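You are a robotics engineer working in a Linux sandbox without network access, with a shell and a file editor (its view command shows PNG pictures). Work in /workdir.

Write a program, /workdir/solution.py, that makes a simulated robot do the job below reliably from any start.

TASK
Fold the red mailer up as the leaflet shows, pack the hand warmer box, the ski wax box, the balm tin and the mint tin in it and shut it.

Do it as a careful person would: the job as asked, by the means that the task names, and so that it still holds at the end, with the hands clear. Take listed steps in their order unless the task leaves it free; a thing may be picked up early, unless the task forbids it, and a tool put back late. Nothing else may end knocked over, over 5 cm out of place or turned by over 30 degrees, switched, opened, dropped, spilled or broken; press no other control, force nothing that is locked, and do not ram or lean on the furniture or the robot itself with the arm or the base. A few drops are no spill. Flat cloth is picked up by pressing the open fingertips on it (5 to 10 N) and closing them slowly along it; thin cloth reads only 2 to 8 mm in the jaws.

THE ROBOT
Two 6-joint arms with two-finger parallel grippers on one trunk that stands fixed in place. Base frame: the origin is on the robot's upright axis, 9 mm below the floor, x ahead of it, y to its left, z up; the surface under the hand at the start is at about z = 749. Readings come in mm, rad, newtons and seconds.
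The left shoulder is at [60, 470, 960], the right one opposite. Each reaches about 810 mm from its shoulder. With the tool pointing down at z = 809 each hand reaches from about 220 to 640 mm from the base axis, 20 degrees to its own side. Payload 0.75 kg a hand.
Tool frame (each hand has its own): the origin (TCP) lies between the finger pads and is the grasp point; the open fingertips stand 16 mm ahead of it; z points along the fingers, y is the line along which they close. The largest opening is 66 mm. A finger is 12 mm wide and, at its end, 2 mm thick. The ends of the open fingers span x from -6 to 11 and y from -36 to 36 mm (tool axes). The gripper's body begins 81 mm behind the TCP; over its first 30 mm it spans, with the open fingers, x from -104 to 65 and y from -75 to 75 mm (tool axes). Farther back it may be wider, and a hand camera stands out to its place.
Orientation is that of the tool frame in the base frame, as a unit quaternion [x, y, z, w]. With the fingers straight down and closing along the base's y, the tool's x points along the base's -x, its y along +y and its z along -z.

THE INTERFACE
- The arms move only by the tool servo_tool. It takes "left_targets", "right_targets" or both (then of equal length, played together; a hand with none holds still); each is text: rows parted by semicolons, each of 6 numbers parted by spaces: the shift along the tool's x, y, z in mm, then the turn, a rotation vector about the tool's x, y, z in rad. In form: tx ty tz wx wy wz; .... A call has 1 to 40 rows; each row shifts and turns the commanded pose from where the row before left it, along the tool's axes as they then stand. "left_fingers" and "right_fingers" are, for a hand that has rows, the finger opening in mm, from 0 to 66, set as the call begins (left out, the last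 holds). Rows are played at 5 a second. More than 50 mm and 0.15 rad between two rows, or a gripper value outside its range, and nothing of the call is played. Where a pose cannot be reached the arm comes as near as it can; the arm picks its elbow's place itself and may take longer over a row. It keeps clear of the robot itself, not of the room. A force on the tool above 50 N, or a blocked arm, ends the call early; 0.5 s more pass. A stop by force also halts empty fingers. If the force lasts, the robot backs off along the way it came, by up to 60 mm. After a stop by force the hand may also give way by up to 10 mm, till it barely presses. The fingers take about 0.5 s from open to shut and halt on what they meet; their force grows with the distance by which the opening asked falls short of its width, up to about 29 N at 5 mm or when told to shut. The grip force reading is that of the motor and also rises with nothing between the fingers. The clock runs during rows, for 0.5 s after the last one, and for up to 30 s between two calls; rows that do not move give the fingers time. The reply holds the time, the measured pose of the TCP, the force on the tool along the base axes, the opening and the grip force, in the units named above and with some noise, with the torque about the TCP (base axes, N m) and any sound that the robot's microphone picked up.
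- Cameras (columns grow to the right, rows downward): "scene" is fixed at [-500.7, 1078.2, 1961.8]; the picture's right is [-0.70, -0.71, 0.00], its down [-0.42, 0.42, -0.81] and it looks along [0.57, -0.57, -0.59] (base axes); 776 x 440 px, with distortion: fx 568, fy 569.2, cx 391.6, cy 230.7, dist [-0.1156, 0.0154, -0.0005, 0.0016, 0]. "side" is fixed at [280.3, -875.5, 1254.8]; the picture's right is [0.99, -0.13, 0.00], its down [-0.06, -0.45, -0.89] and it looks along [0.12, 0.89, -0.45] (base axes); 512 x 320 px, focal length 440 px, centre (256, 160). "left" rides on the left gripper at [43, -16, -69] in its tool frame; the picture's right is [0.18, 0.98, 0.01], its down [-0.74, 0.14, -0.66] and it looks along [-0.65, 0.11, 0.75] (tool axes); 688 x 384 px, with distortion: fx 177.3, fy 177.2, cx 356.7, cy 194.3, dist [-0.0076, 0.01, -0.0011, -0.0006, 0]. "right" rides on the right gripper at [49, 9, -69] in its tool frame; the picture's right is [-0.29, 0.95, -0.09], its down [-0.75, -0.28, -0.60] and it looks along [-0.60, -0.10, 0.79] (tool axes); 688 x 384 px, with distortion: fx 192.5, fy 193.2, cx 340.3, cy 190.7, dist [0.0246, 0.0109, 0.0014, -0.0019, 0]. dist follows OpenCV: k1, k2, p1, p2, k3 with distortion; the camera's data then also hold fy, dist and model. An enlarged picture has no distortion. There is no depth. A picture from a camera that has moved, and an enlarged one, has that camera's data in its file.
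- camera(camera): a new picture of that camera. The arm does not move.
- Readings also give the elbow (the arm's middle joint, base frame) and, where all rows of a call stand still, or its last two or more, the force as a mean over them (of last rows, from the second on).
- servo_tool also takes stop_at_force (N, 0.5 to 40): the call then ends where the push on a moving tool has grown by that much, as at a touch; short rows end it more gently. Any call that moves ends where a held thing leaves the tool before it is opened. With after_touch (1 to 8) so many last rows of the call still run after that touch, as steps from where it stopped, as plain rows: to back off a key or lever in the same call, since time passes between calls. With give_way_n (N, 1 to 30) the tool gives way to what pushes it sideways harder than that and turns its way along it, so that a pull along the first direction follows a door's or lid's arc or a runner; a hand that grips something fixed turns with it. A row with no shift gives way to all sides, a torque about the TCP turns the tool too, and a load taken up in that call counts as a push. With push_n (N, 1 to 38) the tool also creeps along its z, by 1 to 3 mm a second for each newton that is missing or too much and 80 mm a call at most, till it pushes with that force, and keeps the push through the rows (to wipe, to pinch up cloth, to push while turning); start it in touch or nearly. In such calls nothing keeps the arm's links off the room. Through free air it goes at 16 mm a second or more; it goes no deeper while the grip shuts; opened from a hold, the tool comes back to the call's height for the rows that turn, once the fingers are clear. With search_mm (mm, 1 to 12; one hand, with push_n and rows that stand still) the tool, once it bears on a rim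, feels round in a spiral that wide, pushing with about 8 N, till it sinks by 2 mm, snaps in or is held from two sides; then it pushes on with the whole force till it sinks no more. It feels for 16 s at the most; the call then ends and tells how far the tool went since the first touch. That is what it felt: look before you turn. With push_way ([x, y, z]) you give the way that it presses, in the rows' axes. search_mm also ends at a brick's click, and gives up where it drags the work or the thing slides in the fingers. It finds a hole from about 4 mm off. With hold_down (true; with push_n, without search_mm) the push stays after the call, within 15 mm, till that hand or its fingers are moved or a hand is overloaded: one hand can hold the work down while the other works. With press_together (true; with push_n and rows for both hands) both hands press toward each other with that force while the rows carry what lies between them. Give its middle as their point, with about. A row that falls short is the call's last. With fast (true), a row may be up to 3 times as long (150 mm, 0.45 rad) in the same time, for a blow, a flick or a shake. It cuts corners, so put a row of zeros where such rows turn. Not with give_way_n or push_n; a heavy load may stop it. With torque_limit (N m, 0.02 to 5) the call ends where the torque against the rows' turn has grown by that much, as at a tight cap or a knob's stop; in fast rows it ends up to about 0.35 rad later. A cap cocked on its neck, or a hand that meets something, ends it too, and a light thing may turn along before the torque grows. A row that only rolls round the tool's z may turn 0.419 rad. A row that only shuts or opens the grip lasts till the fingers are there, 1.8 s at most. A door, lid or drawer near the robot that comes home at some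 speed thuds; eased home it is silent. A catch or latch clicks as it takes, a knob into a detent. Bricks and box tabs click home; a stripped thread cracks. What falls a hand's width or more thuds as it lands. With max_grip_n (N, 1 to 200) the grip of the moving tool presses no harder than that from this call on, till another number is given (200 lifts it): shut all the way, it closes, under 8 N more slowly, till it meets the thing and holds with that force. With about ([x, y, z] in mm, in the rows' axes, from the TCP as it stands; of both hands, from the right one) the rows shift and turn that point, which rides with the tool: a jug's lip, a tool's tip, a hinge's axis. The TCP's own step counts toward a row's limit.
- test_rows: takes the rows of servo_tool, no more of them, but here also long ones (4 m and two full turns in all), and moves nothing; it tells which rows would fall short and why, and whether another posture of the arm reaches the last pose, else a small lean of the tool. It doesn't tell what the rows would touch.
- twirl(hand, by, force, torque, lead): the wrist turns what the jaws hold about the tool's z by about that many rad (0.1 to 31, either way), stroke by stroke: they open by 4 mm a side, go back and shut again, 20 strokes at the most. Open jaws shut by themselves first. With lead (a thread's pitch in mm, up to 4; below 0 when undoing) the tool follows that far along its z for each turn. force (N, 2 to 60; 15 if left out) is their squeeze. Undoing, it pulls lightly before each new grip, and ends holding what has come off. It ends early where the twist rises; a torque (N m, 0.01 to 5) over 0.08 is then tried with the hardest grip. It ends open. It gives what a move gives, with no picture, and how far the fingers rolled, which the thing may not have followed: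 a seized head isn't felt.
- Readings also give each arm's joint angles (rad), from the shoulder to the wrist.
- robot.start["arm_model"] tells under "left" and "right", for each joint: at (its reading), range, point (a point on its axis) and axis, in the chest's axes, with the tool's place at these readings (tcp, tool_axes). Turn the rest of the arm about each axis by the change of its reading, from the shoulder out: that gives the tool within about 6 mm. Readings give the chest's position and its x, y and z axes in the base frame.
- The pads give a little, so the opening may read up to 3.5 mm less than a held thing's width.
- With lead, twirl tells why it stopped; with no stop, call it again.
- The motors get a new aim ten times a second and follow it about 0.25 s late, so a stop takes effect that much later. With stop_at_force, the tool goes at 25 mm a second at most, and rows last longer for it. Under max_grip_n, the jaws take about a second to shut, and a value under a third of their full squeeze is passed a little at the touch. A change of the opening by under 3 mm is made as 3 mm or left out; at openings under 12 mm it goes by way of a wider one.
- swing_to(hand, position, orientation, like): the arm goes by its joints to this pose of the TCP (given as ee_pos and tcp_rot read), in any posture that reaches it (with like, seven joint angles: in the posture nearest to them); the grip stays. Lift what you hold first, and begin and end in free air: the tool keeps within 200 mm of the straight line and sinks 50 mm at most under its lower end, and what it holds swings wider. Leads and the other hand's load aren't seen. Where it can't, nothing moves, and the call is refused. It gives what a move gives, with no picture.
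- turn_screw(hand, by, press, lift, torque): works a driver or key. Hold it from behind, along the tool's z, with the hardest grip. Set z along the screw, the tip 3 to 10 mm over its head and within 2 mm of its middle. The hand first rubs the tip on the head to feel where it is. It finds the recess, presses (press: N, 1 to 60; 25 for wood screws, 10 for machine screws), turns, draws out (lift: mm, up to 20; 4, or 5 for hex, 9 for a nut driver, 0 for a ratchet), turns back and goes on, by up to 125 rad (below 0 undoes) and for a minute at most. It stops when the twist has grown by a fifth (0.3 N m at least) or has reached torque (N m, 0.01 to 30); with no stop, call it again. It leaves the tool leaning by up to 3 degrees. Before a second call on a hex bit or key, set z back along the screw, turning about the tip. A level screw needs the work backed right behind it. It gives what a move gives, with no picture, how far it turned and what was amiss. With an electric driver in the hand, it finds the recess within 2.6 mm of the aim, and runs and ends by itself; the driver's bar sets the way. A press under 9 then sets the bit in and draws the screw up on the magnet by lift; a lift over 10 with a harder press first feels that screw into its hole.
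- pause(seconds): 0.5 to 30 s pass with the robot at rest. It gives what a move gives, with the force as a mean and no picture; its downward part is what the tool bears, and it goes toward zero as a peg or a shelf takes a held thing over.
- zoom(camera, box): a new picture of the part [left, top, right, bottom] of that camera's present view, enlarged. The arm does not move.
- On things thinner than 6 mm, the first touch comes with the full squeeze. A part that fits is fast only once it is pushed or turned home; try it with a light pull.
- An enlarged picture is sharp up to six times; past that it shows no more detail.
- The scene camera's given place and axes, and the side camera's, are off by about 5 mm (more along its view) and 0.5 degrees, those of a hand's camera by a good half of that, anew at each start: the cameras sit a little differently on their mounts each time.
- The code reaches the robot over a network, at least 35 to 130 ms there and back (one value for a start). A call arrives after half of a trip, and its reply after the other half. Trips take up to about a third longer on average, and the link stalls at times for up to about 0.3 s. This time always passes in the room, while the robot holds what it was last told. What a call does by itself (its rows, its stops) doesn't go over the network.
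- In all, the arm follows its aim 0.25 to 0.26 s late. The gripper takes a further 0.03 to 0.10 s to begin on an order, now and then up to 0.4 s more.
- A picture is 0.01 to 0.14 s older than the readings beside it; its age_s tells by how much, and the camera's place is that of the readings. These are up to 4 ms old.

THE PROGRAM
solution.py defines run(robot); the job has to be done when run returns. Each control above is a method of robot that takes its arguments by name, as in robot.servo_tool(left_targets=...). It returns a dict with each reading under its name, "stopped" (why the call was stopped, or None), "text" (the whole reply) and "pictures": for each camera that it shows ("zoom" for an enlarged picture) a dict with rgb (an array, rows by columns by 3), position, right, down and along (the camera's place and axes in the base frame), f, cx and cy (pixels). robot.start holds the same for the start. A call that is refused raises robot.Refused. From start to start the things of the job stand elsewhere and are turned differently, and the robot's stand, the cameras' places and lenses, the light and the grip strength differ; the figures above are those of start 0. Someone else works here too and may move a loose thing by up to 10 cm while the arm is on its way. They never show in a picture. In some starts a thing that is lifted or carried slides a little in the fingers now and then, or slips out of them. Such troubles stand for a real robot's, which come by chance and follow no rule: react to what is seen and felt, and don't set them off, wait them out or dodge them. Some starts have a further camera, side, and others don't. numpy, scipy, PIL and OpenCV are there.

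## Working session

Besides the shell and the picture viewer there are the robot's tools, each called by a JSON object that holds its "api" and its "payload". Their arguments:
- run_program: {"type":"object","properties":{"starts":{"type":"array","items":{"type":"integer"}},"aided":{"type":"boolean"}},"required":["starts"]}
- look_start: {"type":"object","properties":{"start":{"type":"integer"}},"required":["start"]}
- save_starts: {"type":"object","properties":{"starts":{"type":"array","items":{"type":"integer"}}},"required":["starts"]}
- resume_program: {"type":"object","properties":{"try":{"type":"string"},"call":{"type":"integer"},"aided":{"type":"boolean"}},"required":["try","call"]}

Start 0 reads:
time_s: 0.0
left_ee_pos: [395.1, 133.9, 955.8]
left_tcp_rot: [0.001, 1.0, 0.004, -0.005]
left_force: [0.1, -0.3, 0.0]
left_ft_torque: [-0.02, -0.03, 0.0]
left_gripper_width: 66.0
left_grasp_force: 0.1
left_joint angles: [0.785, 0.44, 0.0, 1.3, 0.002, 1.415, 0.782]
left_elbow: [188.0, 341.9, 1206.0]
right_ee_pos: [358.9, -215.5, 1032.8]
right_tcp_rot: [-0.001, 1.0, -0.003, -0.003]
right_force: [0.4, 0.4, 0.1]
right_ft_torque: [-0.01, 0.0, 0.02]
right_gripper_width: 66.0
right_grasp_force: 0.1
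right_joint angles: [0.705, 0.119, 0.0, 1.513, 0.0, 1.518, 0.702]
right_elbow: [132.0, -408.7, 1251.1]
chest position: [0.1, -0.1, 960.1]
chest axes: [[1.0, 0.0002, 0.0], [-0.0002, 1.0, 0.0], [0.0, 0.0, 1.0]]
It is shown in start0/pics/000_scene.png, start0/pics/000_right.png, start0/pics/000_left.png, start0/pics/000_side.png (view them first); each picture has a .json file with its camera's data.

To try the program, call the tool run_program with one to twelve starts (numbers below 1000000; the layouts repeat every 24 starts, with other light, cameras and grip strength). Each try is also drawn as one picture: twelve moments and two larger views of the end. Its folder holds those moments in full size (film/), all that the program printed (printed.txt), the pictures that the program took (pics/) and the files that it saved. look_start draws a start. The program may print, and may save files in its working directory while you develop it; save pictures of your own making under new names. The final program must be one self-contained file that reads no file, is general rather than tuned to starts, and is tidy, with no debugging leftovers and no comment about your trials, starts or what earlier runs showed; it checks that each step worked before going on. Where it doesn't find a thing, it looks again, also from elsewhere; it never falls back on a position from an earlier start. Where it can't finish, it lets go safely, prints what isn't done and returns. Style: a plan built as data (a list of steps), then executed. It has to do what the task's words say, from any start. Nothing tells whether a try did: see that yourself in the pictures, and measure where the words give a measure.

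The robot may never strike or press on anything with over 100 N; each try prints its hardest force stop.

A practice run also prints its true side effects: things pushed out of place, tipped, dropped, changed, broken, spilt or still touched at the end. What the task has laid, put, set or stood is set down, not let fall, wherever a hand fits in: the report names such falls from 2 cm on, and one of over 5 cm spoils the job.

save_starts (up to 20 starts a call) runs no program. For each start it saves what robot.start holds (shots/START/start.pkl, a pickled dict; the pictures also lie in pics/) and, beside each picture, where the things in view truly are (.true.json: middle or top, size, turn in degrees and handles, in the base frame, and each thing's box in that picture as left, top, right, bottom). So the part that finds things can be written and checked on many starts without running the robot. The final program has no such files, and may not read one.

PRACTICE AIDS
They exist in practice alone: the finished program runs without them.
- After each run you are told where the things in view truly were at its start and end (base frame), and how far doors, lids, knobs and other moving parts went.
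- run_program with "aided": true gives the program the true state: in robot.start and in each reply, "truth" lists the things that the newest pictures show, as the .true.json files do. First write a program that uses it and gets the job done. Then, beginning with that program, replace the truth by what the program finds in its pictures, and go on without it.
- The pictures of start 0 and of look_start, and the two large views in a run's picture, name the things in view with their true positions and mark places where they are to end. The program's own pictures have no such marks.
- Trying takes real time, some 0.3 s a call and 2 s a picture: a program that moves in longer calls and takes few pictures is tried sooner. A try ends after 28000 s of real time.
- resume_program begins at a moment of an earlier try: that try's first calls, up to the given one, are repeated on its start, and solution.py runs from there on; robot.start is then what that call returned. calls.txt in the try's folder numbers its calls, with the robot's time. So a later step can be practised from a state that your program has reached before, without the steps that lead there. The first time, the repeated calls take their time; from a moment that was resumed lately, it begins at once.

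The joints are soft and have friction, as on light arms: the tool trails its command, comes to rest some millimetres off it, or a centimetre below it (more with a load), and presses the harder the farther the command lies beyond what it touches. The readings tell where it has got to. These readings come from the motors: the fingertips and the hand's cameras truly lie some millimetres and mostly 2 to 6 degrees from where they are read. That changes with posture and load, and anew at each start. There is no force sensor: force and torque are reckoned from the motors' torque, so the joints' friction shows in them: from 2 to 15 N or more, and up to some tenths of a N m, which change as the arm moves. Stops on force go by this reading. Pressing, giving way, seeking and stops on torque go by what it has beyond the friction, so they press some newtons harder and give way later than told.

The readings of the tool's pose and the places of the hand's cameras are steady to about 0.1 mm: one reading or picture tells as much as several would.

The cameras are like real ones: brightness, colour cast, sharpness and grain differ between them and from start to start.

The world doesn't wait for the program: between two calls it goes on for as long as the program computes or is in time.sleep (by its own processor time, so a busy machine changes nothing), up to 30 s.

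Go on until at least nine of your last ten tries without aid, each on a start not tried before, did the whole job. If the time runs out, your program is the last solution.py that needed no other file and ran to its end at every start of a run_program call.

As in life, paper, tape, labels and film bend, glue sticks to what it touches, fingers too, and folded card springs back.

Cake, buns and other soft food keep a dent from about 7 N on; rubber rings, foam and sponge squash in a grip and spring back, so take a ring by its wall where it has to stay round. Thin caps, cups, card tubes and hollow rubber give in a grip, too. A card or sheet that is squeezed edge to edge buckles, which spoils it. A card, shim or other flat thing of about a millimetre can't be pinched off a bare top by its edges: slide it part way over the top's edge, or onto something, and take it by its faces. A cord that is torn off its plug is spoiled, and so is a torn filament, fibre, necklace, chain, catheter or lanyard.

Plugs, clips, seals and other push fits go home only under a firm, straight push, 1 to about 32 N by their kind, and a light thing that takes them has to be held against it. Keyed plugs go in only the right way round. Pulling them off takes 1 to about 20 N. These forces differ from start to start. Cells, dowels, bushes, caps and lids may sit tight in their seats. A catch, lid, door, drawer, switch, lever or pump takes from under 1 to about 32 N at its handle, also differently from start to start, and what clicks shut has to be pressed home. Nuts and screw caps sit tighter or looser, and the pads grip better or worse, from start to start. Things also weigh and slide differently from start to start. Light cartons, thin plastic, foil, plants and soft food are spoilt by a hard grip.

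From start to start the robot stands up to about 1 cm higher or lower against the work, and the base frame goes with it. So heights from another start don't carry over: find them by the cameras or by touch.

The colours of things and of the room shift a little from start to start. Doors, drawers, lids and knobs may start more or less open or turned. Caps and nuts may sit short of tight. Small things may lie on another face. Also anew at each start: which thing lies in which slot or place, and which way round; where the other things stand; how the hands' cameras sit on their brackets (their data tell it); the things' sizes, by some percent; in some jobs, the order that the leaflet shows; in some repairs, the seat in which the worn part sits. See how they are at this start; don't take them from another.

```bash
cd /workdir; ls -laR . | head -60; for f in start0/pics/*.json; do echo $f; cat $f; echo; done; nproc; free -g
```

```text
.:
total 16
drwxr-xr-x  4 agent agent 4096 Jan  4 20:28 .
drwxr-xr-x 22 root  root  4096 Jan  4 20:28 ..
drwxr-xr-x  2 agent agent 4096 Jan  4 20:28 pics
drwxr-xr-x  3 agent agent 4096 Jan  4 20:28 start0

./pics:
total 8
drwxr-xr-x 2 agent agent 4096 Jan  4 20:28 .
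drwxr-xr-x 4 agent agent 4096 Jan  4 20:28 ..

./start0:
total 12
drwxr-xr-x 3 agent agent 4096 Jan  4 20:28 .
drwxr-xr-x 4 agent agent 4096 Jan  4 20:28 ..
drwxr-xr-x 2 agent agent 4096 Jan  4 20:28 pics

./start0/pics:
total 1696
drwxr-xr-x 2 agent agent   4096 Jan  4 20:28 .
drwxr-xr-x 3 agent agent   4096 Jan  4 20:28 ..
-rw-r--r-- 1 agent agent    273 Jan  1  1970 000_left.json
-rw-r--r-- 1 agent agent 378224 Jan  1  1970 000_left.png
-rw-r--r-- 1 agent agent    274 Jan  1  1970 000_right.json
-rw-r--r-- 1 agent agent 406576 Jan  1  1970 000_right.png
-rw-r--r-- 1 agent agent    278 Jan  1  1970 000_scene.json
-rw-r--r-- 1 agent agent 593013 Jan  1  1970 000_scene.png
-rw-r--r-- 1 agent agent    195 Jan  1  1970 000_side.json
-rw-r--r-- 1 agent agent 325509 Jan  1  1970 000_side.png
start0/pics/000_left.json
{"position": [352.2, 116.2, 1024.8], "right": [-0.1807, 0.9835, 0.0032], "down": [0.7423, 0.1344, 0.6564], "along": [0.6452, 0.121, -0.7544], "f": 177.3, "cx": 356.7, "cy": 194.3, "fy": 177.2, "dist": [-0.0076, 0.01, -0.0011, -0.0006, 0], "model": "radial", "age_s": 0.027}
start0/pics/000_right.json
{"position": [310.5, -205.9, 1101.8], "right": [0.2851, 0.9546, 0.0858], "down": [0.7524, -0.2783, 0.597], "along": [0.5939, -0.1057, -0.7976], "f": 192.5, "cx": 340.3, "cy": 190.7, "fy": 193.2, "dist": [0.0246, 0.0109, 0.0014, -0.0019, 0], "model": "radial", "age_s": 0.02}
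start0/pics/000_scene.json
{"position": [-500.7, 1078.2, 1961.8], "right": [-0.7023, -0.7119, 0.0], "down": [-0.4215, 0.4158, -0.8059], "along": [0.5737, -0.5659, -0.5921], "f": 568.0, "cx": 391.6, "cy": 230.7, "fy": 569.2, "dist": [-0.1156, 0.0154, -0.0005, 0.0016, 0], "model": "radial", "age_s": 0.032}
start0/pics/000_side.json
{"position": [280.3, -875.5, 1254.8], "right": [0.9917, -0.1287, 0.0], "down": [-0.0578, -0.445, -0.8937], "along": [0.115, 0.8863, -0.4487], "f": 439.6, "cx": 256.0, "cy": 160.0, "age_s": 0.048}
2
               total        used        free      shared  buff/cache   available
Mem:               3           0           3           0           0           3
Swap:              0           0           0
```

View /workdir/start0/pics/000_scene.png

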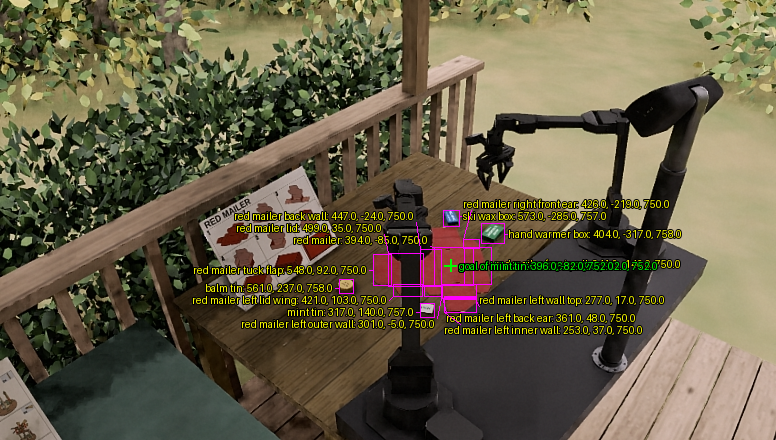

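View /workdir/start0/pics/000_right.png

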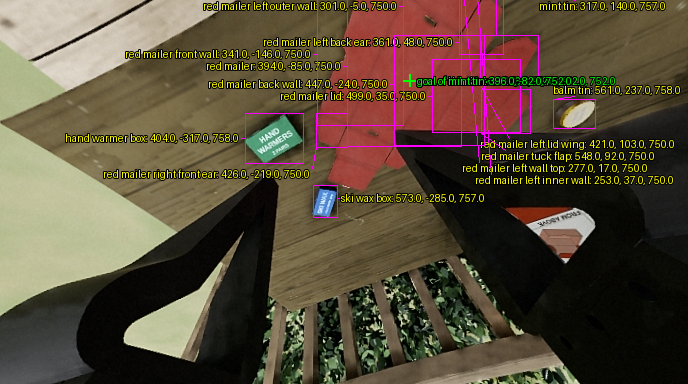

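View /workdir/start0/pics/000_left.png

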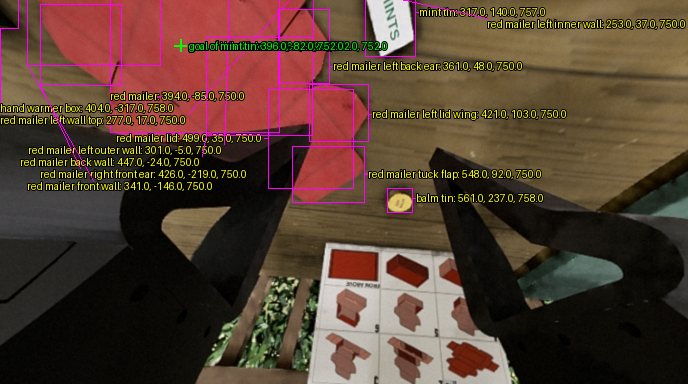

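View /workdir/start0/pics/000_side.png

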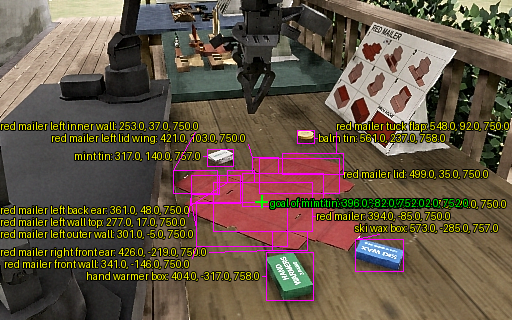

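{"api": "save_starts", "payload": {"starts": [0,1,2,3,4,5,6,7,8,9,10,11]}}

```text
shots/0: start.pkl, pics/000_scene.true.json, pics/000_right.true.json, pics/000_left.true.json, pics/000_side.true.json
shots/1: start.pkl, pics/000_scene.true.json, pics/000_right.true.json, pics/000_left.true.json, pics/000_side.true.json
shots/2: start.pkl, pics/000_scene.true.json, pics/000_right.true.json, pics/000_left.true.json, pics/000_side.true.json
shots/3: start.pkl, pics/000_scene.true.json, pics/000_right.true.json, pics/000_left.true.json, pics/000_side.true.json
shots/4: start.pkl, pics/000_scene.true.json, pics/000_right.true.json, pics/000_left.true.json, pics/000_side.true.json
shots/5: start.pkl, pics/000_scene.true.json, pics/000_right.true.json, pics/000_left.true.json, pics/000_side.true.json
shots/6: start.pkl, pics/000_scene.true.json, pics/000_right.true.json, pics/000_left.true.json, pics/000_side.true.json
shots/7: start.pkl, pics/000_scene.true.json, pics/000_right.true.json, pics/000_left.true.json, pics/000_side.true.json
shots/8: start.pkl, pics/000_scene.true.json, pics/000_right.true.json, pics/000_left.true.json, pics/000_side.true.json
shots/9: start.pkl, pics/000_scene.true.json, pics/000_right.true.json, pics/000_left.true.json, pics/000_side.true.json
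shots/10: start.pkl, pics/000_scene.true.json, pics/000_right.true.json, pics/000_left.true.json, pics/000_side.true.json
shots/11: start.pkl, pics/000_scene.true.json, pics/000_right.true.json, pics/000_left.true.json, pics/000_side.true.json
```

```bash
cd /workdir; ls -R shots | head -40; cat shots/0/pics/*scene*.true.json
```

```text
shots:
0
1
10
11
2
3
4
5
6
7
8
9

shots/0:
pics
start.pkl

shots/0/pics:
000_left.json
000_left.png
000_left.true.json
000_right.json
000_right.png
000_right.true.json
000_scene.json
000_scene.png
000_scene.true.json
000_side.json
000_side.png
000_side.true.json

shots/1:
pics
start.pkl

shots/1/pics:
000_left.json
000_left.png
000_left.true.json
{"time_s": 0.0, "things": [{"name": "red mailer", "centre": [394.0, -85.0, 750.0], "size": [186.0, 103.0, 3.0], "yaw": -41.0, "tilt": 0, "foot_top_z": [749.0, 752.0], "box": [434, 247, 473, 285]}, {"name": "hand warmer box", "centre": [404.0, -317.0, 758.0], "size": [87.0, 51.0, 18.0], "yaw": 100.0, "tilt": 0, "foot_top_z": [749.0, 767.0], "box": [481, 223, 504, 243]}, {"name": "red mailer inside", "top": [396.0, -82.0, 752.0], "size": [142.0, 76.0], "yaw": -41.0}, {"name": "ski wax box", "centre": [573.0, -285.0, 757.0], "size": [75.0, 40.0, 17.0], "yaw": 146.0, "tilt": 0, "foot_top_z": [749.0, 766.0], "box": [443, 210, 459, 226]}, {"name": "balm tin", "centre": [561.0, 237.0, 758.0], "size": [47.0, 47.0, 19.0], "yaw": -177.0, "tilt": 0, "foot_top_z": [749.0, 768.0], "box": [339, 279, 353, 293]}, {"name": "mint tin", "centre": [317.0, 140.0, 757.0], "size": [57.0, 38.0, 17.0], "yaw": 33.0, "tilt": 0, "foot_top_z": [749.0, 765.0], "box": [420, 303, 434, 317]}, {"name": "red mailer left lid wing", "centre": [421.0, 103.0, 750.0], "handles": [[413.0, 124.0, 750.0]], "moves": "turns", "axis": [0.66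, 0.75, 0.0], "pivot": [436.0, 88.0, 750.0], "now": 0.0, "shut_open": [90.0, 0.0], "box": [393, 284, 422, 296]}, {"name": "red mailer left back ear", "centre": [361.0, 48.0, 750.0], "handles": [[346.0, 57.0, 750.0]], "moves": "turns", "axis": [0.66, 0.75, 0.0], "pivot": [379.0, 35.0, 750.0], "now": 0.0, "shut_open": [90.0, 0.0], "box": [424, 285, 442, 296]}, {"name": "red mailer lid", "centre": [499.0, 35.0, 750.0], "moves": "turns", "axis": [0.75, -0.66, 0.0], "pivot": [466.0, -3.0, 750.0], "now": -0.0, "shut_open": [90.0, 0.0], "box": [388, 253, 423, 286]}, {"name": "red mailer tuck flap", "centre": [548.0, 92.0, 750.0], "handles": [[560.0, 105.0, 750.0]], "moves": "turns", "axis": [0.75, -0.66, 0.0], "pivot": [531.0, 72.0, 750.0], "now": -0.0, "shut_open": [90.0, 0.0], "box": [373, 254, 391, 285]}, {"name": "red mailer left wall top", "centre": [277.0, 17.0, 750.0], "moves": "turns", "axis": [0.66, 0.75, 0.0], "pivot": [280.0, 14.0, 750.0], "now": -0.0, "shut_open": [90.0, 0.0], "box": [444, 296, 475, 299]}, {"name": "red mailer left outer wall", "centre": [301.0, -5.0, 750.0], "moves": "turns", "axis": [0.66, 0.75, 0.0], "pivot": [323.0, -24.0, 750.0], "now": -0.0, "shut_open": [90.0, 0.0], "box": [441, 284, 476, 298]}, {"name": "red mailer back wall", "centre": [447.0, -24.0, 750.0], "moves": "turns", "axis": [0.75, -0.66, 0.0], "pivot": [428.0, -46.0, 750.0], "now": -0.0, "shut_open": [90.0, 0.0], "box": [420, 249, 441, 286]}, {"name": "red mailer left inner wall", "centre": [253.0, 37.0, 750.0], "handles": [[238.0, 51.0, 750.0]], "moves": "turns", "axis": [0.66, 0.75, 0.0], "pivot": [275.0, 19.0, 750.0], "now": -0.0, "shut_open": [90.0, 0.0], "box": [444, 297, 476, 312]}, {"name": "red mailer right front ear", "centre": [426.0, -219.0, 750.0], "handles": [[442.0,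 -227.0, 750.0]], "moves": "turns", "axis": [-0.66, -0.75, 0.0], "pivot": [408.0, -206.0, 750.0], "now": -0.0, "shut_open": [90.0, 0.0], "box": [463, 239, 479, 248]}, {"name": "red mailer front wall", "centre": [341.0, -146.0, 750.0], "moves": "turns", "axis": [-0.75, 0.66, 0.0], "pivot": [360.0, -124.0, 750.0], "now": 0.0, "shut_open": [90.0, 0.0], "box": [464, 247, 491, 284]}]}
```

```bash
cd /workdir; cat > /tmp/s.py <<'E'
import json,glob,pickle
for s in range(12):
    d={}
    for f in glob.glob(f'shots/{s}/pics/*.true.json'):
        for t in json.load(open(f))['things']:
            d.setdefault(t['name'],t)
    print('---',s, len(d))
    for n,t in d.items():
        if s<2 or 'size' in t:
            t=dict(t);t.pop('box',None);t.pop('name');print(n,t)
st=pickle.load(open('shots/0/start.pkl','rb'))
for k,v in st.items():
    if k!='pictures': print(k,v)
print(st['pictures']['scene'].keys())
E
python3 /tmp/s.py; python3 -c "
import cv2,scipy,numpy,sys;print(cv2.__version__,scipy.__version__,numpy.__version__,sys.version)"; pip list 2>/dev/null
```

```text
--- 0 16
red mailer {'centre': [394.0, -85.0, 750.0], 'size': [186.0, 103.0, 3.0], 'yaw': -41.0, 'tilt': 0, 'foot_top_z': [749.0, 752.0]}
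hand warmer box {'centre': [404.0, -317.0, 758.0], 'size': [87.0, 51.0, 18.0], 'yaw': 100.0, 'tilt': 0, 'foot_top_z': [749.0, 767.0]}
red mailer inside {'top': [396.0, -82.0, 752.0], 'size': [142.0, 76.0], 'yaw': -41.0}
ski wax box {'centre': [573.0, -285.0, 757.0], 'size': [75.0, 40.0, 17.0], 'yaw': 146.0, 'tilt': 0, 'foot_top_z': [749.0, 766.0]}
balm tin {'centre': [561.0, 237.0, 758.0], 'size': [47.0, 47.0, 19.0], 'yaw': -177.0, 'tilt': 0, 'foot_top_z': [749.0, 768.0]}
mint tin {'centre': [317.0, 140.0, 757.0], 'size': [57.0, 38.0, 17.0], 'yaw': 33.0, 'tilt': 0, 'foot_top_z': [749.0, 765.0]}
red mailer left lid wing {'centre': [421.0, 103.0, 750.0], 'handles': [[413.0, 124.0, 750.0]], 'moves': 'turns', 'axis': [0.66, 0.75, 0.0], 'pivot': [436.0, 88.0, 750.0], 'now': 0.0, 'shut_open': [90.0, 0.0]}
red mailer left back ear {'centre': [361.0, 48.0, 750.0], 'handles': [[346.0, 57.0, 750.0]], 'moves': 'turns', 'axis': [0.66, 0.75, 0.0], 'pivot': [379.0, 35.0, 750.0], 'now': 0.0, 'shut_open': [90.0, 0.0]}
red mailer lid {'centre': [499.0, 35.0, 750.0], 'moves': 'turns', 'axis': [0.75, -0.66, 0.0], 'pivot': [466.0, -3.0, 750.0], 'now': -0.0, 'shut_open': [90.0, 0.0]}
red mailer tuck flap {'centre': [548.0, 92.0, 750.0], 'handles': [[560.0, 105.0, 750.0]], 'moves': 'turns', 'axis': [0.75, -0.66, 0.0], 'pivot': [531.0, 72.0, 750.0], 'now': -0.0, 'shut_open': [90.0, 0.0]}
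red mailer left wall top {'centre': [277.0, 17.0, 750.0], 'moves': 'turns', 'axis': [0.66, 0.75, 0.0], 'pivot': [280.0, 14.0, 750.0], 'now': -0.0, 'shut_open': [90.0, 0.0]}
red mailer left outer wall {'centre': [301.0, -5.0, 750.0], 'moves': 'turns', 'axis': [0.66, 0.75, 0.0], 'pivot': [323.0, -24.0, 750.0], 'now': -0.0, 'shut_open': [90.0, 0.0]}
red mailer back wall {'centre': [447.0, -24.0, 750.0], 'moves': 'turns', 'axis': [0.75, -0.66, 0.0], 'pivot': [428.0, -46.0, 750.0], 'now': -0.0, 'shut_open': [90.0, 0.0]}
red mailer left inner wall {'centre': [253.0, 37.0, 750.0], 'handles': [[238.0, 51.0, 750.0]], 'moves': 'turns', 'axis': [0.66, 0.75, 0.0], 'pivot': [275.0, 19.0, 750.0], 'now': -0.0, 'shut_open': [90.0, 0.0]}
red mailer right front ear {'centre': [426.0, -219.0, 750.0], 'handles': [[442.0, -227.0, 750.0]], 'moves': 'turns', 'axis': [-0.66, -0.75, 0.0], 'pivot': [408.0, -206.0, 750.0], 'now': -0.0, 'shut_open': [90.0, 0.0]}
red mailer front wall {'centre': [341.0, -146.0, 750.0], 'moves': 'turns', 'axis': [-0.75, 0.66, 0.0], 'pivot': [360.0, -124.0, 750.0], 'now': 0.0, 'shut_open': [90.0, 0.0]}
--- 1 16
red mailer {'centre': [377.0, 11.0, 737.0], 'size': [186.0, 103.0, 3.0], 'yaw': -33.0, 'tilt': 0, 'foot_top_z': [735.0, 738.0]}
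hand warmer box {'centre': [325.0, -325.0, 743.0], 'size': [83.0, 49.0, 16.0], 'yaw': 150.0, 'tilt': 0, 'foot_top_z': [735.0, 751.0]}
red mailer inside {'top': [380.0, 15.0, 738.0], 'size': [142.0, 76.0], 'yaw': -33.0}
ski wax box {'centre': [301.0, -211.0, 745.0], 'size': [74.0, 39.0, 19.0], 'yaw': -179.0, 'tilt': 0, 'foot_top_z': [735.0, 755.0]}
balm tin {'centre': [607.0, 218.0, 745.0], 'size': [49.0, 49.0, 19.0], 'yaw': 56.0, 'tilt': 0, 'foot_top_z': [735.0, 754.0]}
mint tin {'centre': [453.0, 403.0, 744.0], 'size': [62.0, 42.0, 17.0], 'yaw': 85.0, 'tilt': 0, 'foot_top_z': [735.0, 753.0]}
red mailer left lid wing {'centre': [378.0, 201.0, 737.0], 'handles': [[367.0, 221.0, 737.0]], 'moves': 'turns', 'axis': [0.54, 0.84, 0.0], 'pivot': [395.0, 188.0, 737.0], 'now': 0.0, 'shut_open': [90.0, 0.0]}
red mailer left back ear {'centre': [326.0, 139.0, 737.0], 'handles': [[310.0, 145.0, 737.0]], 'moves': 'turns', 'axis': [0.54, 0.84, 0.0], 'pivot': [346.0, 128.0, 737.0], 'now': 0.0, 'shut_open': [90.0, 0.0]}
red mailer lid {'centre': [464.0, 145.0, 737.0], 'moves': 'turns', 'axis': [0.84, -0.54, 0.0], 'pivot': [437.0, 103.0, 737.0], 'now': -0.0, 'shut_open': [90.0, 0.0]}
red mailer back wall {'centre': [421.0, 79.0, 737.0], 'moves': 'turns', 'axis': [0.84, -0.54, 0.0], 'pivot': [405.0, 54.0, 737.0], 'now': -0.0, 'shut_open': [90.0, 0.0]}
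red mailer tuck flap {'centre': [505.0, 208.0, 737.0], 'handles': [[515.0, 223.0, 737.0]], 'moves': 'turns', 'axis': [0.84, -0.54, 0.0], 'pivot': [491.0, 187.0, 737.0], 'now': -0.0, 'shut_open': [90.0, 0.0]}
red mailer left outer wall {'centre': [275.0, 78.0, 737.0], 'moves': 'turns', 'axis': [0.54, 0.84, 0.0], 'pivot': [299.0, 62.0, 737.0], 'now': -0.0, 'shut_open': [90.0, 0.0]}
red mailer left wall top {'centre': [247.0, 96.0, 737.0], 'moves': 'turns', 'axis': [0.54, 0.84, 0.0], 'pivot': [250.0, 94.0, 737.0], 'now': -0.0, 'shut_open': [90.0, 0.0]}
red mailer left inner wall {'centre': [221.0, 113.0, 737.0], 'handles': [[204.0, 124.0, 737.0]], 'moves': 'turns', 'axis': [0.54, 0.84, 0.0], 'pivot': [245.0, 97.0, 737.0], 'now': -0.0, 'shut_open': [90.0, 0.0]}
red mailer front wall {'centre': [334.0, -56.0, 737.0], 'moves': 'turns', 'axis': [-0.84, 0.54, 0.0], 'pivot': [349.0, -32.0, 737.0], 'now': 0.0, 'shut_open': [90.0, 0.0]}
red mailer right front ear {'centre': [429.0, -116.0, 737.0], 'handles': [[445.0, -122.0, 737.0]], 'moves': 'turns', 'axis': [-0.54, -0.84, 0.0], 'pivot': [408.0, -106.0, 737.0], 'now': -0.0, 'shut_open': [90.0, 0.0]}
--- 2 16
red mailer {'centre': [336.0, 29.0, 738.0], 'size': [186.0, 103.0, 3.0], 'yaw': -96.0, 'tilt': 0, 'foot_top_z': [736.0, 739.0]}
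hand warmer box {'centre': [338.0, -277.0, 745.0], 'size': [79.0, 47.0, 17.0], 'yaw': -47.0, 'tilt': 0, 'foot_top_z': [736.0, 753.0]}
red mailer inside {'top': [340.0, 29.0, 739.0], 'size': [142.0, 76.0], 'yaw': -96.0}
ski wax box {'centre': [502.0, 321.0, 745.0], 'size': [81.0, 42.0, 18.0], 'yaw': -63.0, 'tilt': 0, 'foot_top_z': [736.0, 754.0]}
balm tin {'centre': [509.0, -220.0, 745.0], 'size': [54.0, 54.0, 18.0], 'yaw': 18.0, 'tilt': 0, 'foot_top_z': [736.0, 754.0]}
mint tin {'centre': [393.0, 279.0, 745.0], 'size': [62.0, 42.0, 18.0], 'yaw': -179.0, 'tilt': 0, 'foot_top_z': [736.0, 754.0]}
--- 3 16
red mailer {'centre': [483.0, 46.0, 751.0], 'size': [186.0, 103.0, 3.0], 'yaw': 85.0, 'tilt': 0, 'foot_top_z': [750.0, 753.0]}
hand warmer box {'centre': [420.0, -251.0, 758.0], 'size': [82.0, 48.0, 17.0], 'yaw': 152.0, 'tilt': 0, 'foot_top_z': [750.0, 767.0]}
red mailer inside {'top': [479.0, 47.0, 753.0], 'size': [142.0, 76.0], 'yaw': 85.0}
ski wax box {'centre': [417.0, 305.0, 758.0], 'size': [83.0, 44.0, 17.0], 'yaw': 141.0, 'tilt': 0, 'foot_top_z': [750.0, 767.0]}
balm tin {'centre': [361.0, 265.0, 759.0], 'size': [50.0, 50.0, 19.0], 'yaw': -19.0, 'tilt': 0, 'foot_top_z': [750.0, 769.0]}
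mint tin {'centre': [317.0, -225.0, 758.0], 'size': [60.0, 41.0, 16.0], 'yaw': -15.0, 'tilt': 0, 'foot_top_z': [750.0, 766.0]}
--- 4 16
red mailer {'centre': [387.0, 106.0, 747.0], 'size': [186.0, 103.0, 3.0], 'yaw': 119.0, 'tilt': 0, 'foot_top_z': [746.0, 749.0]}
hand warmer box {'centre': [634.0, -131.0, 755.0], 'size': [80.0, 47.0, 18.0], 'yaw': -110.0, 'tilt': 0, 'foot_top_z': [746.0, 764.0]}
red mailer inside {'top': [384.0, 104.0, 749.0], 'size': [142.0, 76.0], 'yaw': 119.0}
ski wax box {'centre': [343.0, 356.0, 755.0], 'size': [86.0, 45.0, 17.0], 'yaw': 176.0, 'tilt': 0, 'foot_top_z': [746.0, 763.0]}
balm tin {'centre': [284.0, -449.0, 755.0], 'size': [48.0, 48.0, 19.0], 'yaw': 132.0, 'tilt': 0, 'foot_top_z': [746.0, 765.0]}
mint tin {'centre': [498.0, 334.0, 754.0], 'size': [58.0, 39.0, 16.0], 'yaw': -134.0, 'tilt': 0, 'foot_top_z': [746.0, 762.0]}
--- 5 16
red mailer {'centre': [324.0, 19.0, 746.0], 'size': [186.0, 103.0, 3.0], 'yaw': -79.0, 'tilt': 0, 'foot_top_z': [744.0, 747.0]}
hand warmer box {'centre': [589.0, -208.0, 752.0], 'size': [89.0, 52.0, 16.0], 'yaw': -122.0, 'tilt': 0, 'foot_top_z': [744.0, 760.0]}
red mailer inside {'top': [328.0, 20.0, 747.0], 'size': [142.0, 76.0], 'yaw': -79.0}
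ski wax box {'centre': [378.0, 308.0, 753.0], 'size': [74.0, 39.0, 18.0], 'yaw': -149.0, 'tilt': 0, 'foot_top_z': [744.0, 762.0]}
balm tin {'centre': [228.0, 253.0, 753.0], 'size': [49.0, 49.0, 18.0], 'yaw': 87.0, 'tilt': 0, 'foot_top_z': [744.0, 762.0]}
mint tin {'centre': [310.0, -273.0, 752.0], 'size': [57.0, 38.0, 16.0], 'yaw': 116.0, 'tilt': 0, 'foot_top_z': [744.0, 760.0]}
--- 6 16
red mailer {'centre': [402.0, 118.0, 742.0], 'size': [186.0, 103.0, 3.0], 'yaw': -84.0, 'tilt': 0, 'foot_top_z': [741.0, 744.0]}
hand warmer box {'centre': [440.0, 470.0, 750.0], 'size': [90.0, 53.0, 18.0], 'yaw': -103.0, 'tilt': 0, 'foot_top_z': [741.0, 759.0]}
red mailer inside {'top': [406.0, 118.0, 744.0], 'size': [142.0, 76.0], 'yaw': -84.0}
ski wax box {'centre': [520.0, -150.0, 750.0], 'size': [77.0, 41.0, 17.0], 'yaw': 126.0, 'tilt': 0, 'foot_top_z': [741.0, 758.0]}
balm tin {'centre': [271.0, 324.0, 751.0], 'size': [51.0, 51.0, 19.0], 'yaw': 32.0, 'tilt': 0, 'foot_top_z': [741.0, 760.0]}
mint tin {'centre': [338.0, -217.0, 750.0], 'size': [58.0, 39.0, 17.0], 'yaw': -149.0, 'tilt': 0, 'foot_top_z': [741.0, 758.0]}
--- 7 16
red mailer {'centre': [319.0, 85.0, 749.0], 'size': [186.0, 103.0, 3.0], 'yaw': -114.0, 'tilt': 0, 'foot_top_z': [748.0, 751.0]}
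hand warmer box {'centre': [288.0, -291.0, 756.0], 'size': [82.0, 48.0, 16.0], 'yaw': -52.0, 'tilt': 0, 'foot_top_z': [748.0, 764.0]}
red mailer inside {'top': [322.0, 83.0, 751.0], 'size': [142.0, 76.0], 'yaw': -114.0}
ski wax box {'centre': [380.0, 382.0, 757.0], 'size': [86.0, 45.0, 18.0], 'yaw': 139.0, 'tilt': 0, 'foot_top_z': [748.0, 766.0]}
balm tin {'centre': [539.0, -160.0, 756.0], 'size': [47.0, 47.0, 17.0], 'yaw': -42.0, 'tilt': 0, 'foot_top_z': [748.0, 765.0]}
mint tin {'centre': [587.0, 201.0, 756.0], 'size': [58.0, 39.0, 16.0], 'yaw': 124.0, 'tilt': 0, 'foot_top_z': [748.0, 764.0]}
--- 8 16
red mailer {'centre': [418.0, 45.0, 733.0], 'size': [186.0, 103.0, 3.0], 'yaw': 154.0, 'tilt': 0, 'foot_top_z': [732.0, 735.0]}
hand warmer box {'centre': [248.0, 269.0, 741.0], 'size': [91.0, 53.0, 18.0], 'yaw': -88.0, 'tilt': 0, 'foot_top_z': [732.0, 750.0]}
red mailer inside {'top': [416.0, 42.0, 735.0], 'size': [142.0, 76.0], 'yaw': 154.0}
ski wax box {'centre': [503.0, -327.0, 741.0], 'size': [79.0, 41.0, 19.0], 'yaw': 179.0, 'tilt': 0, 'foot_top_z': [732.0, 751.0]}
balm tin {'centre': [425.0, 207.0, 741.0], 'size': [47.0, 47.0, 19.0], 'yaw': -140.0, 'tilt': 0, 'foot_top_z': [732.0, 751.0]}
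mint tin {'centre': [333.0, -374.0, 740.0], 'size': [57.0, 38.0, 17.0], 'yaw': -142.0, 'tilt': 0, 'foot_top_z': [732.0, 749.0]}
--- 9 16
red mailer {'centre': [499.0, -24.0, 733.0], 'size': [186.0, 103.0, 3.0], 'yaw': 81.0, 'tilt': 0, 'foot_top_z': [732.0, 735.0]}
hand warmer box {'centre': [447.0, -326.0, 740.0], 'size': [83.0, 49.0, 17.0], 'yaw': 77.0, 'tilt': 0, 'foot_top_z': [732.0, 748.0]}
red mailer inside {'top': [495.0, -23.0, 735.0], 'size': [142.0, 76.0], 'yaw': 81.0}
ski wax box {'centre': [258.0, 153.0, 740.0], 'size': [82.0, 43.0, 17.0], 'yaw': 45.0, 'tilt': 0, 'foot_top_z': [732.0, 749.0]}
balm tin {'centre': [313.0, -269.0, 741.0], 'size': [47.0, 47.0, 19.0], 'yaw': -78.0, 'tilt': 0, 'foot_top_z': [732.0, 750.0]}
mint tin {'centre': [420.0, 214.0, 740.0], 'size': [63.0, 43.0, 16.0], 'yaw': 170.0, 'tilt': 0, 'foot_top_z': [732.0, 748.0]}
--- 10 16
red mailer {'centre': [364.0, -8.0, 745.0], 'size': [186.0, 103.0, 3.0], 'yaw': -80.0, 'tilt': 0, 'foot_top_z': [743.0, 746.0]}
hand warmer box {'centre': [419.0, 312.0, 752.0], 'size': [89.0, 52.0, 18.0], 'yaw': -8.0, 'tilt': 0, 'foot_top_z': [743.0, 761.0]}
red mailer inside {'top': [368.0, -7.0, 746.0], 'size': [142.0, 76.0], 'yaw': -80.0}
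ski wax box {'centre': [263.0, -281.0, 752.0], 'size': [78.0, 41.0, 18.0], 'yaw': -171.0, 'tilt': 0, 'foot_top_z': [743.0, 761.0]}
balm tin {'centre': [536.0, -197.0, 752.0], 'size': [47.0, 47.0, 17.0], 'yaw': 129.0, 'tilt': 0, 'foot_top_z': [743.0, 760.0]}
mint tin {'centre': [465.0, 210.0, 752.0], 'size': [59.0, 40.0, 18.0], 'yaw': 79.0, 'tilt': 0, 'foot_top_z': [743.0, 761.0]}
--- 11 16
red mailer {'centre': [335.0, 147.0, 751.0], 'size': [186.0, 103.0, 3.0], 'yaw': -79.0, 'tilt': 0, 'foot_top_z': [750.0, 753.0]}
hand warmer box {'centre': [342.0, 409.0, 758.0], 'size': [89.0, 53.0, 17.0], 'yaw': 14.0, 'tilt': 0, 'foot_top_z': [750.0, 767.0]}
red mailer inside {'top': [339.0, 148.0, 753.0], 'size': [142.0, 76.0], 'yaw': -79.0}
ski wax box {'centre': [263.0, 518.0, 758.0], 'size': [86.0, 45.0, 17.0], 'yaw': 47.0, 'tilt': 0, 'foot_top_z': [750.0, 767.0]}
balm tin {'centre': [492.0, -212.0, 759.0], 'size': [54.0, 54.0, 19.0], 'yaw': 122.0, 'tilt': 0, 'foot_top_z': [750.0, 769.0]}
mint tin {'centre': [482.0, -98.0, 758.0], 'size': [64.0, 43.0, 17.0], 'yaw': 121.0, 'tilt': 0, 'foot_top_z': [750.0, 766.0]}
stopped None
text time_s: 0.0
left_ee_pos: [395.1, 133.9, 955.8]
left_tcp_rot: [0.001, 1.0, 0.004, -0.005]
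left_force: [0.1, -0.3, 0.0]
left_ft_torque: [-0.02, -0.03, 0.0]
left_gripper_width: 66.0
left_grasp_force: 0.1
left_joint angles: [0.785, 0.44, 0.0, 1.3, 0.002, 1.415, 0.782]
left_elbow: [188.0, 341.9, 1206.0]
right_ee_pos: [358.9, -215.5, 1032.8]
right_tcp_rot: [-0.001, 1.0, -0.003, -0.003]
right_force: [0.4, 0.4, 0.1]
right_ft_torque: [-0.01, 0.0, 0.02]
right_gripper_width: 66.0
right_grasp_force: 0.1
right_joint angles: [0.705, 0.119, 0.0, 1.513, 0.0, 1.518, 0.702]
right_elbow: [132.0, -408.7, 1251.1]
chest position: [0.1, -0.1, 960.1]
chest axes: [[1.0, 0.0002, 0.0], [-0.0002, 1.0, 0.0], [0.0, 0.0, 1.0]]
time_s 0.0
left_ee_pos [395.1, 133.9, 955.8]
left_tcp_rot [0.001, 1.0, 0.004, -0.005]
left_force [0.1, -0.3, 0.0]
left_ft_torque [-0.02, -0.03, 0.0]
left_gripper_width 66.0
left_grasp_force 0.1
left_joint angles [0.785, 0.44, 0.0, 1.3, 0.002, 1.415, 0.782]
left_elbow [188.0, 341.9, 1206.0]
right_ee_pos [358.9, -215.5, 1032.8]
right_tcp_rot [-0.001, 1.0, -0.003, -0.003]
right_force [0.4, 0.4, 0.1]
right_ft_torque [-0.01, 0.0, 0.02]
right_gripper_width 66.0
right_grasp_force 0.1
right_joint angles [0.705, 0.119, 0.0, 1.513, 0.0, 1.518, 0.702]
right_elbow [132.0, -408.7, 1251.1]
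chest position [0.1, -0.1, 960.1]
chest axes [[1.0, 0.0002, 0.0], [-0.0002, 1.0, 0.0], [0.0, 0.0, 1.0]]
arm_model {'left': {'at': [0.78592, 0.44, 0.0, 1.30027, 0.00227, 1.41529, 0.78278], 'range': [[-3.05433, 3.05433], [-1.81514, 1.22173], [0.0, 0.0], [0.03491, 3.10669], [-3.05433, 3.05433], [-1.8326, 2.19911], [-3.05433, 3.05433]], 'point': [[60.0, 470.0, -48.1], [60.0, 470.0, 0.0], [60.0, 470.0, 0.0], [188.4, 341.5, 246.1], [327.7, 202.0, 212.3], [397.4, 132.3, 195.5], [396.2, 133.1, 90.7]], 'axis': [[0.0, 0.0, -1.0], [0.7075, 0.7067, 0.0], [0.0, 0.0, 0.0], [0.7075, 0.7067, 0.0], [-0.6966, 0.6973, 0.1687], [0.7072, 0.707, -0.0022], [0.0115, -0.0084, 0.9999]], 'slides': [False, False, False, False, False, False, False], 'tcp': [395.1, 133.9, -4.3], 'tool_axes': [[-0.9999, 0.0019, 0.0107], [0.002, 1.0, 0.0083], [-0.0107, 0.0084, -0.9999]]}, 'right': {'at': [0.70529, 0.11903, 0.0, 1.51285, 0.00052, 1.51861, 0.70215], 'range': [[-3.05433, 3.05433], [-1.81514, 1.22173], [0.0, 0.0], [0.03491, 3.10669], [-3.05433, 3.05433], [-1.8326, 2.19911], [-3.05433, 3.05433]], 'point': [[60.0, -470.0, -48.0], [60.0, -470.0, 0.0], [60.0, -470.0, 0.0], [132.2, -408.6, 290.8], [284.2, -279.2, 278.6], [360.2, -214.5, 272.5], [359.4, -215.0, 167.7]], 'axis': [[0.0, 0.0, 1.0], [-0.6482, 0.7614, 0.0], [0.0, 0.0, 0.0], [-0.6482, 0.7614, 0.0], [0.76, 0.647, -0.0611], [-0.6482, 0.7615, 0.0006], [-0.0072, -0.0053, -1.0]], 'slides': [False, False, False, False, False, False, False], 'tcp': [358.8, -215.5, 72.7], 'tool_axes': [[-1.0, -0.0022, 0.0064], [-0.0022, 1.0, -0.0053], [-0.0064, -0.0053, -1.0]]}}
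dict_keys(['position', 'right', 'down', 'along', 'f', 'cx', 'cy', 'fy', 'dist', 'model', 'age_s', 'rgb'])
4.12.0 1.16.1 2.3.5 3.13.15 (main, Aug  5 2026, 12:25:43) [GCC 15.3.0]
```

```bash
cd /workdir; cat > /tmp/m.py <<'E'
from PIL import Image
for cam,box in (('scene',(180,120,600,400)),('side',None)):
    ims=[Image.open(f'shots/{s}/pics/000_{cam}.png') for s in range(12)]
    if box is None: ims=ims
    w,h=ims[0].size
    M=Image.new('RGB',(w*3,h*4))
    for i,m in enumerate(ims): M.paste(m,((i%3)*w,(i//3)*h))
    M.save(f'/tmp/{cam}.png')
E
python3 /tmp/m.py
```

```text
(no output)
```

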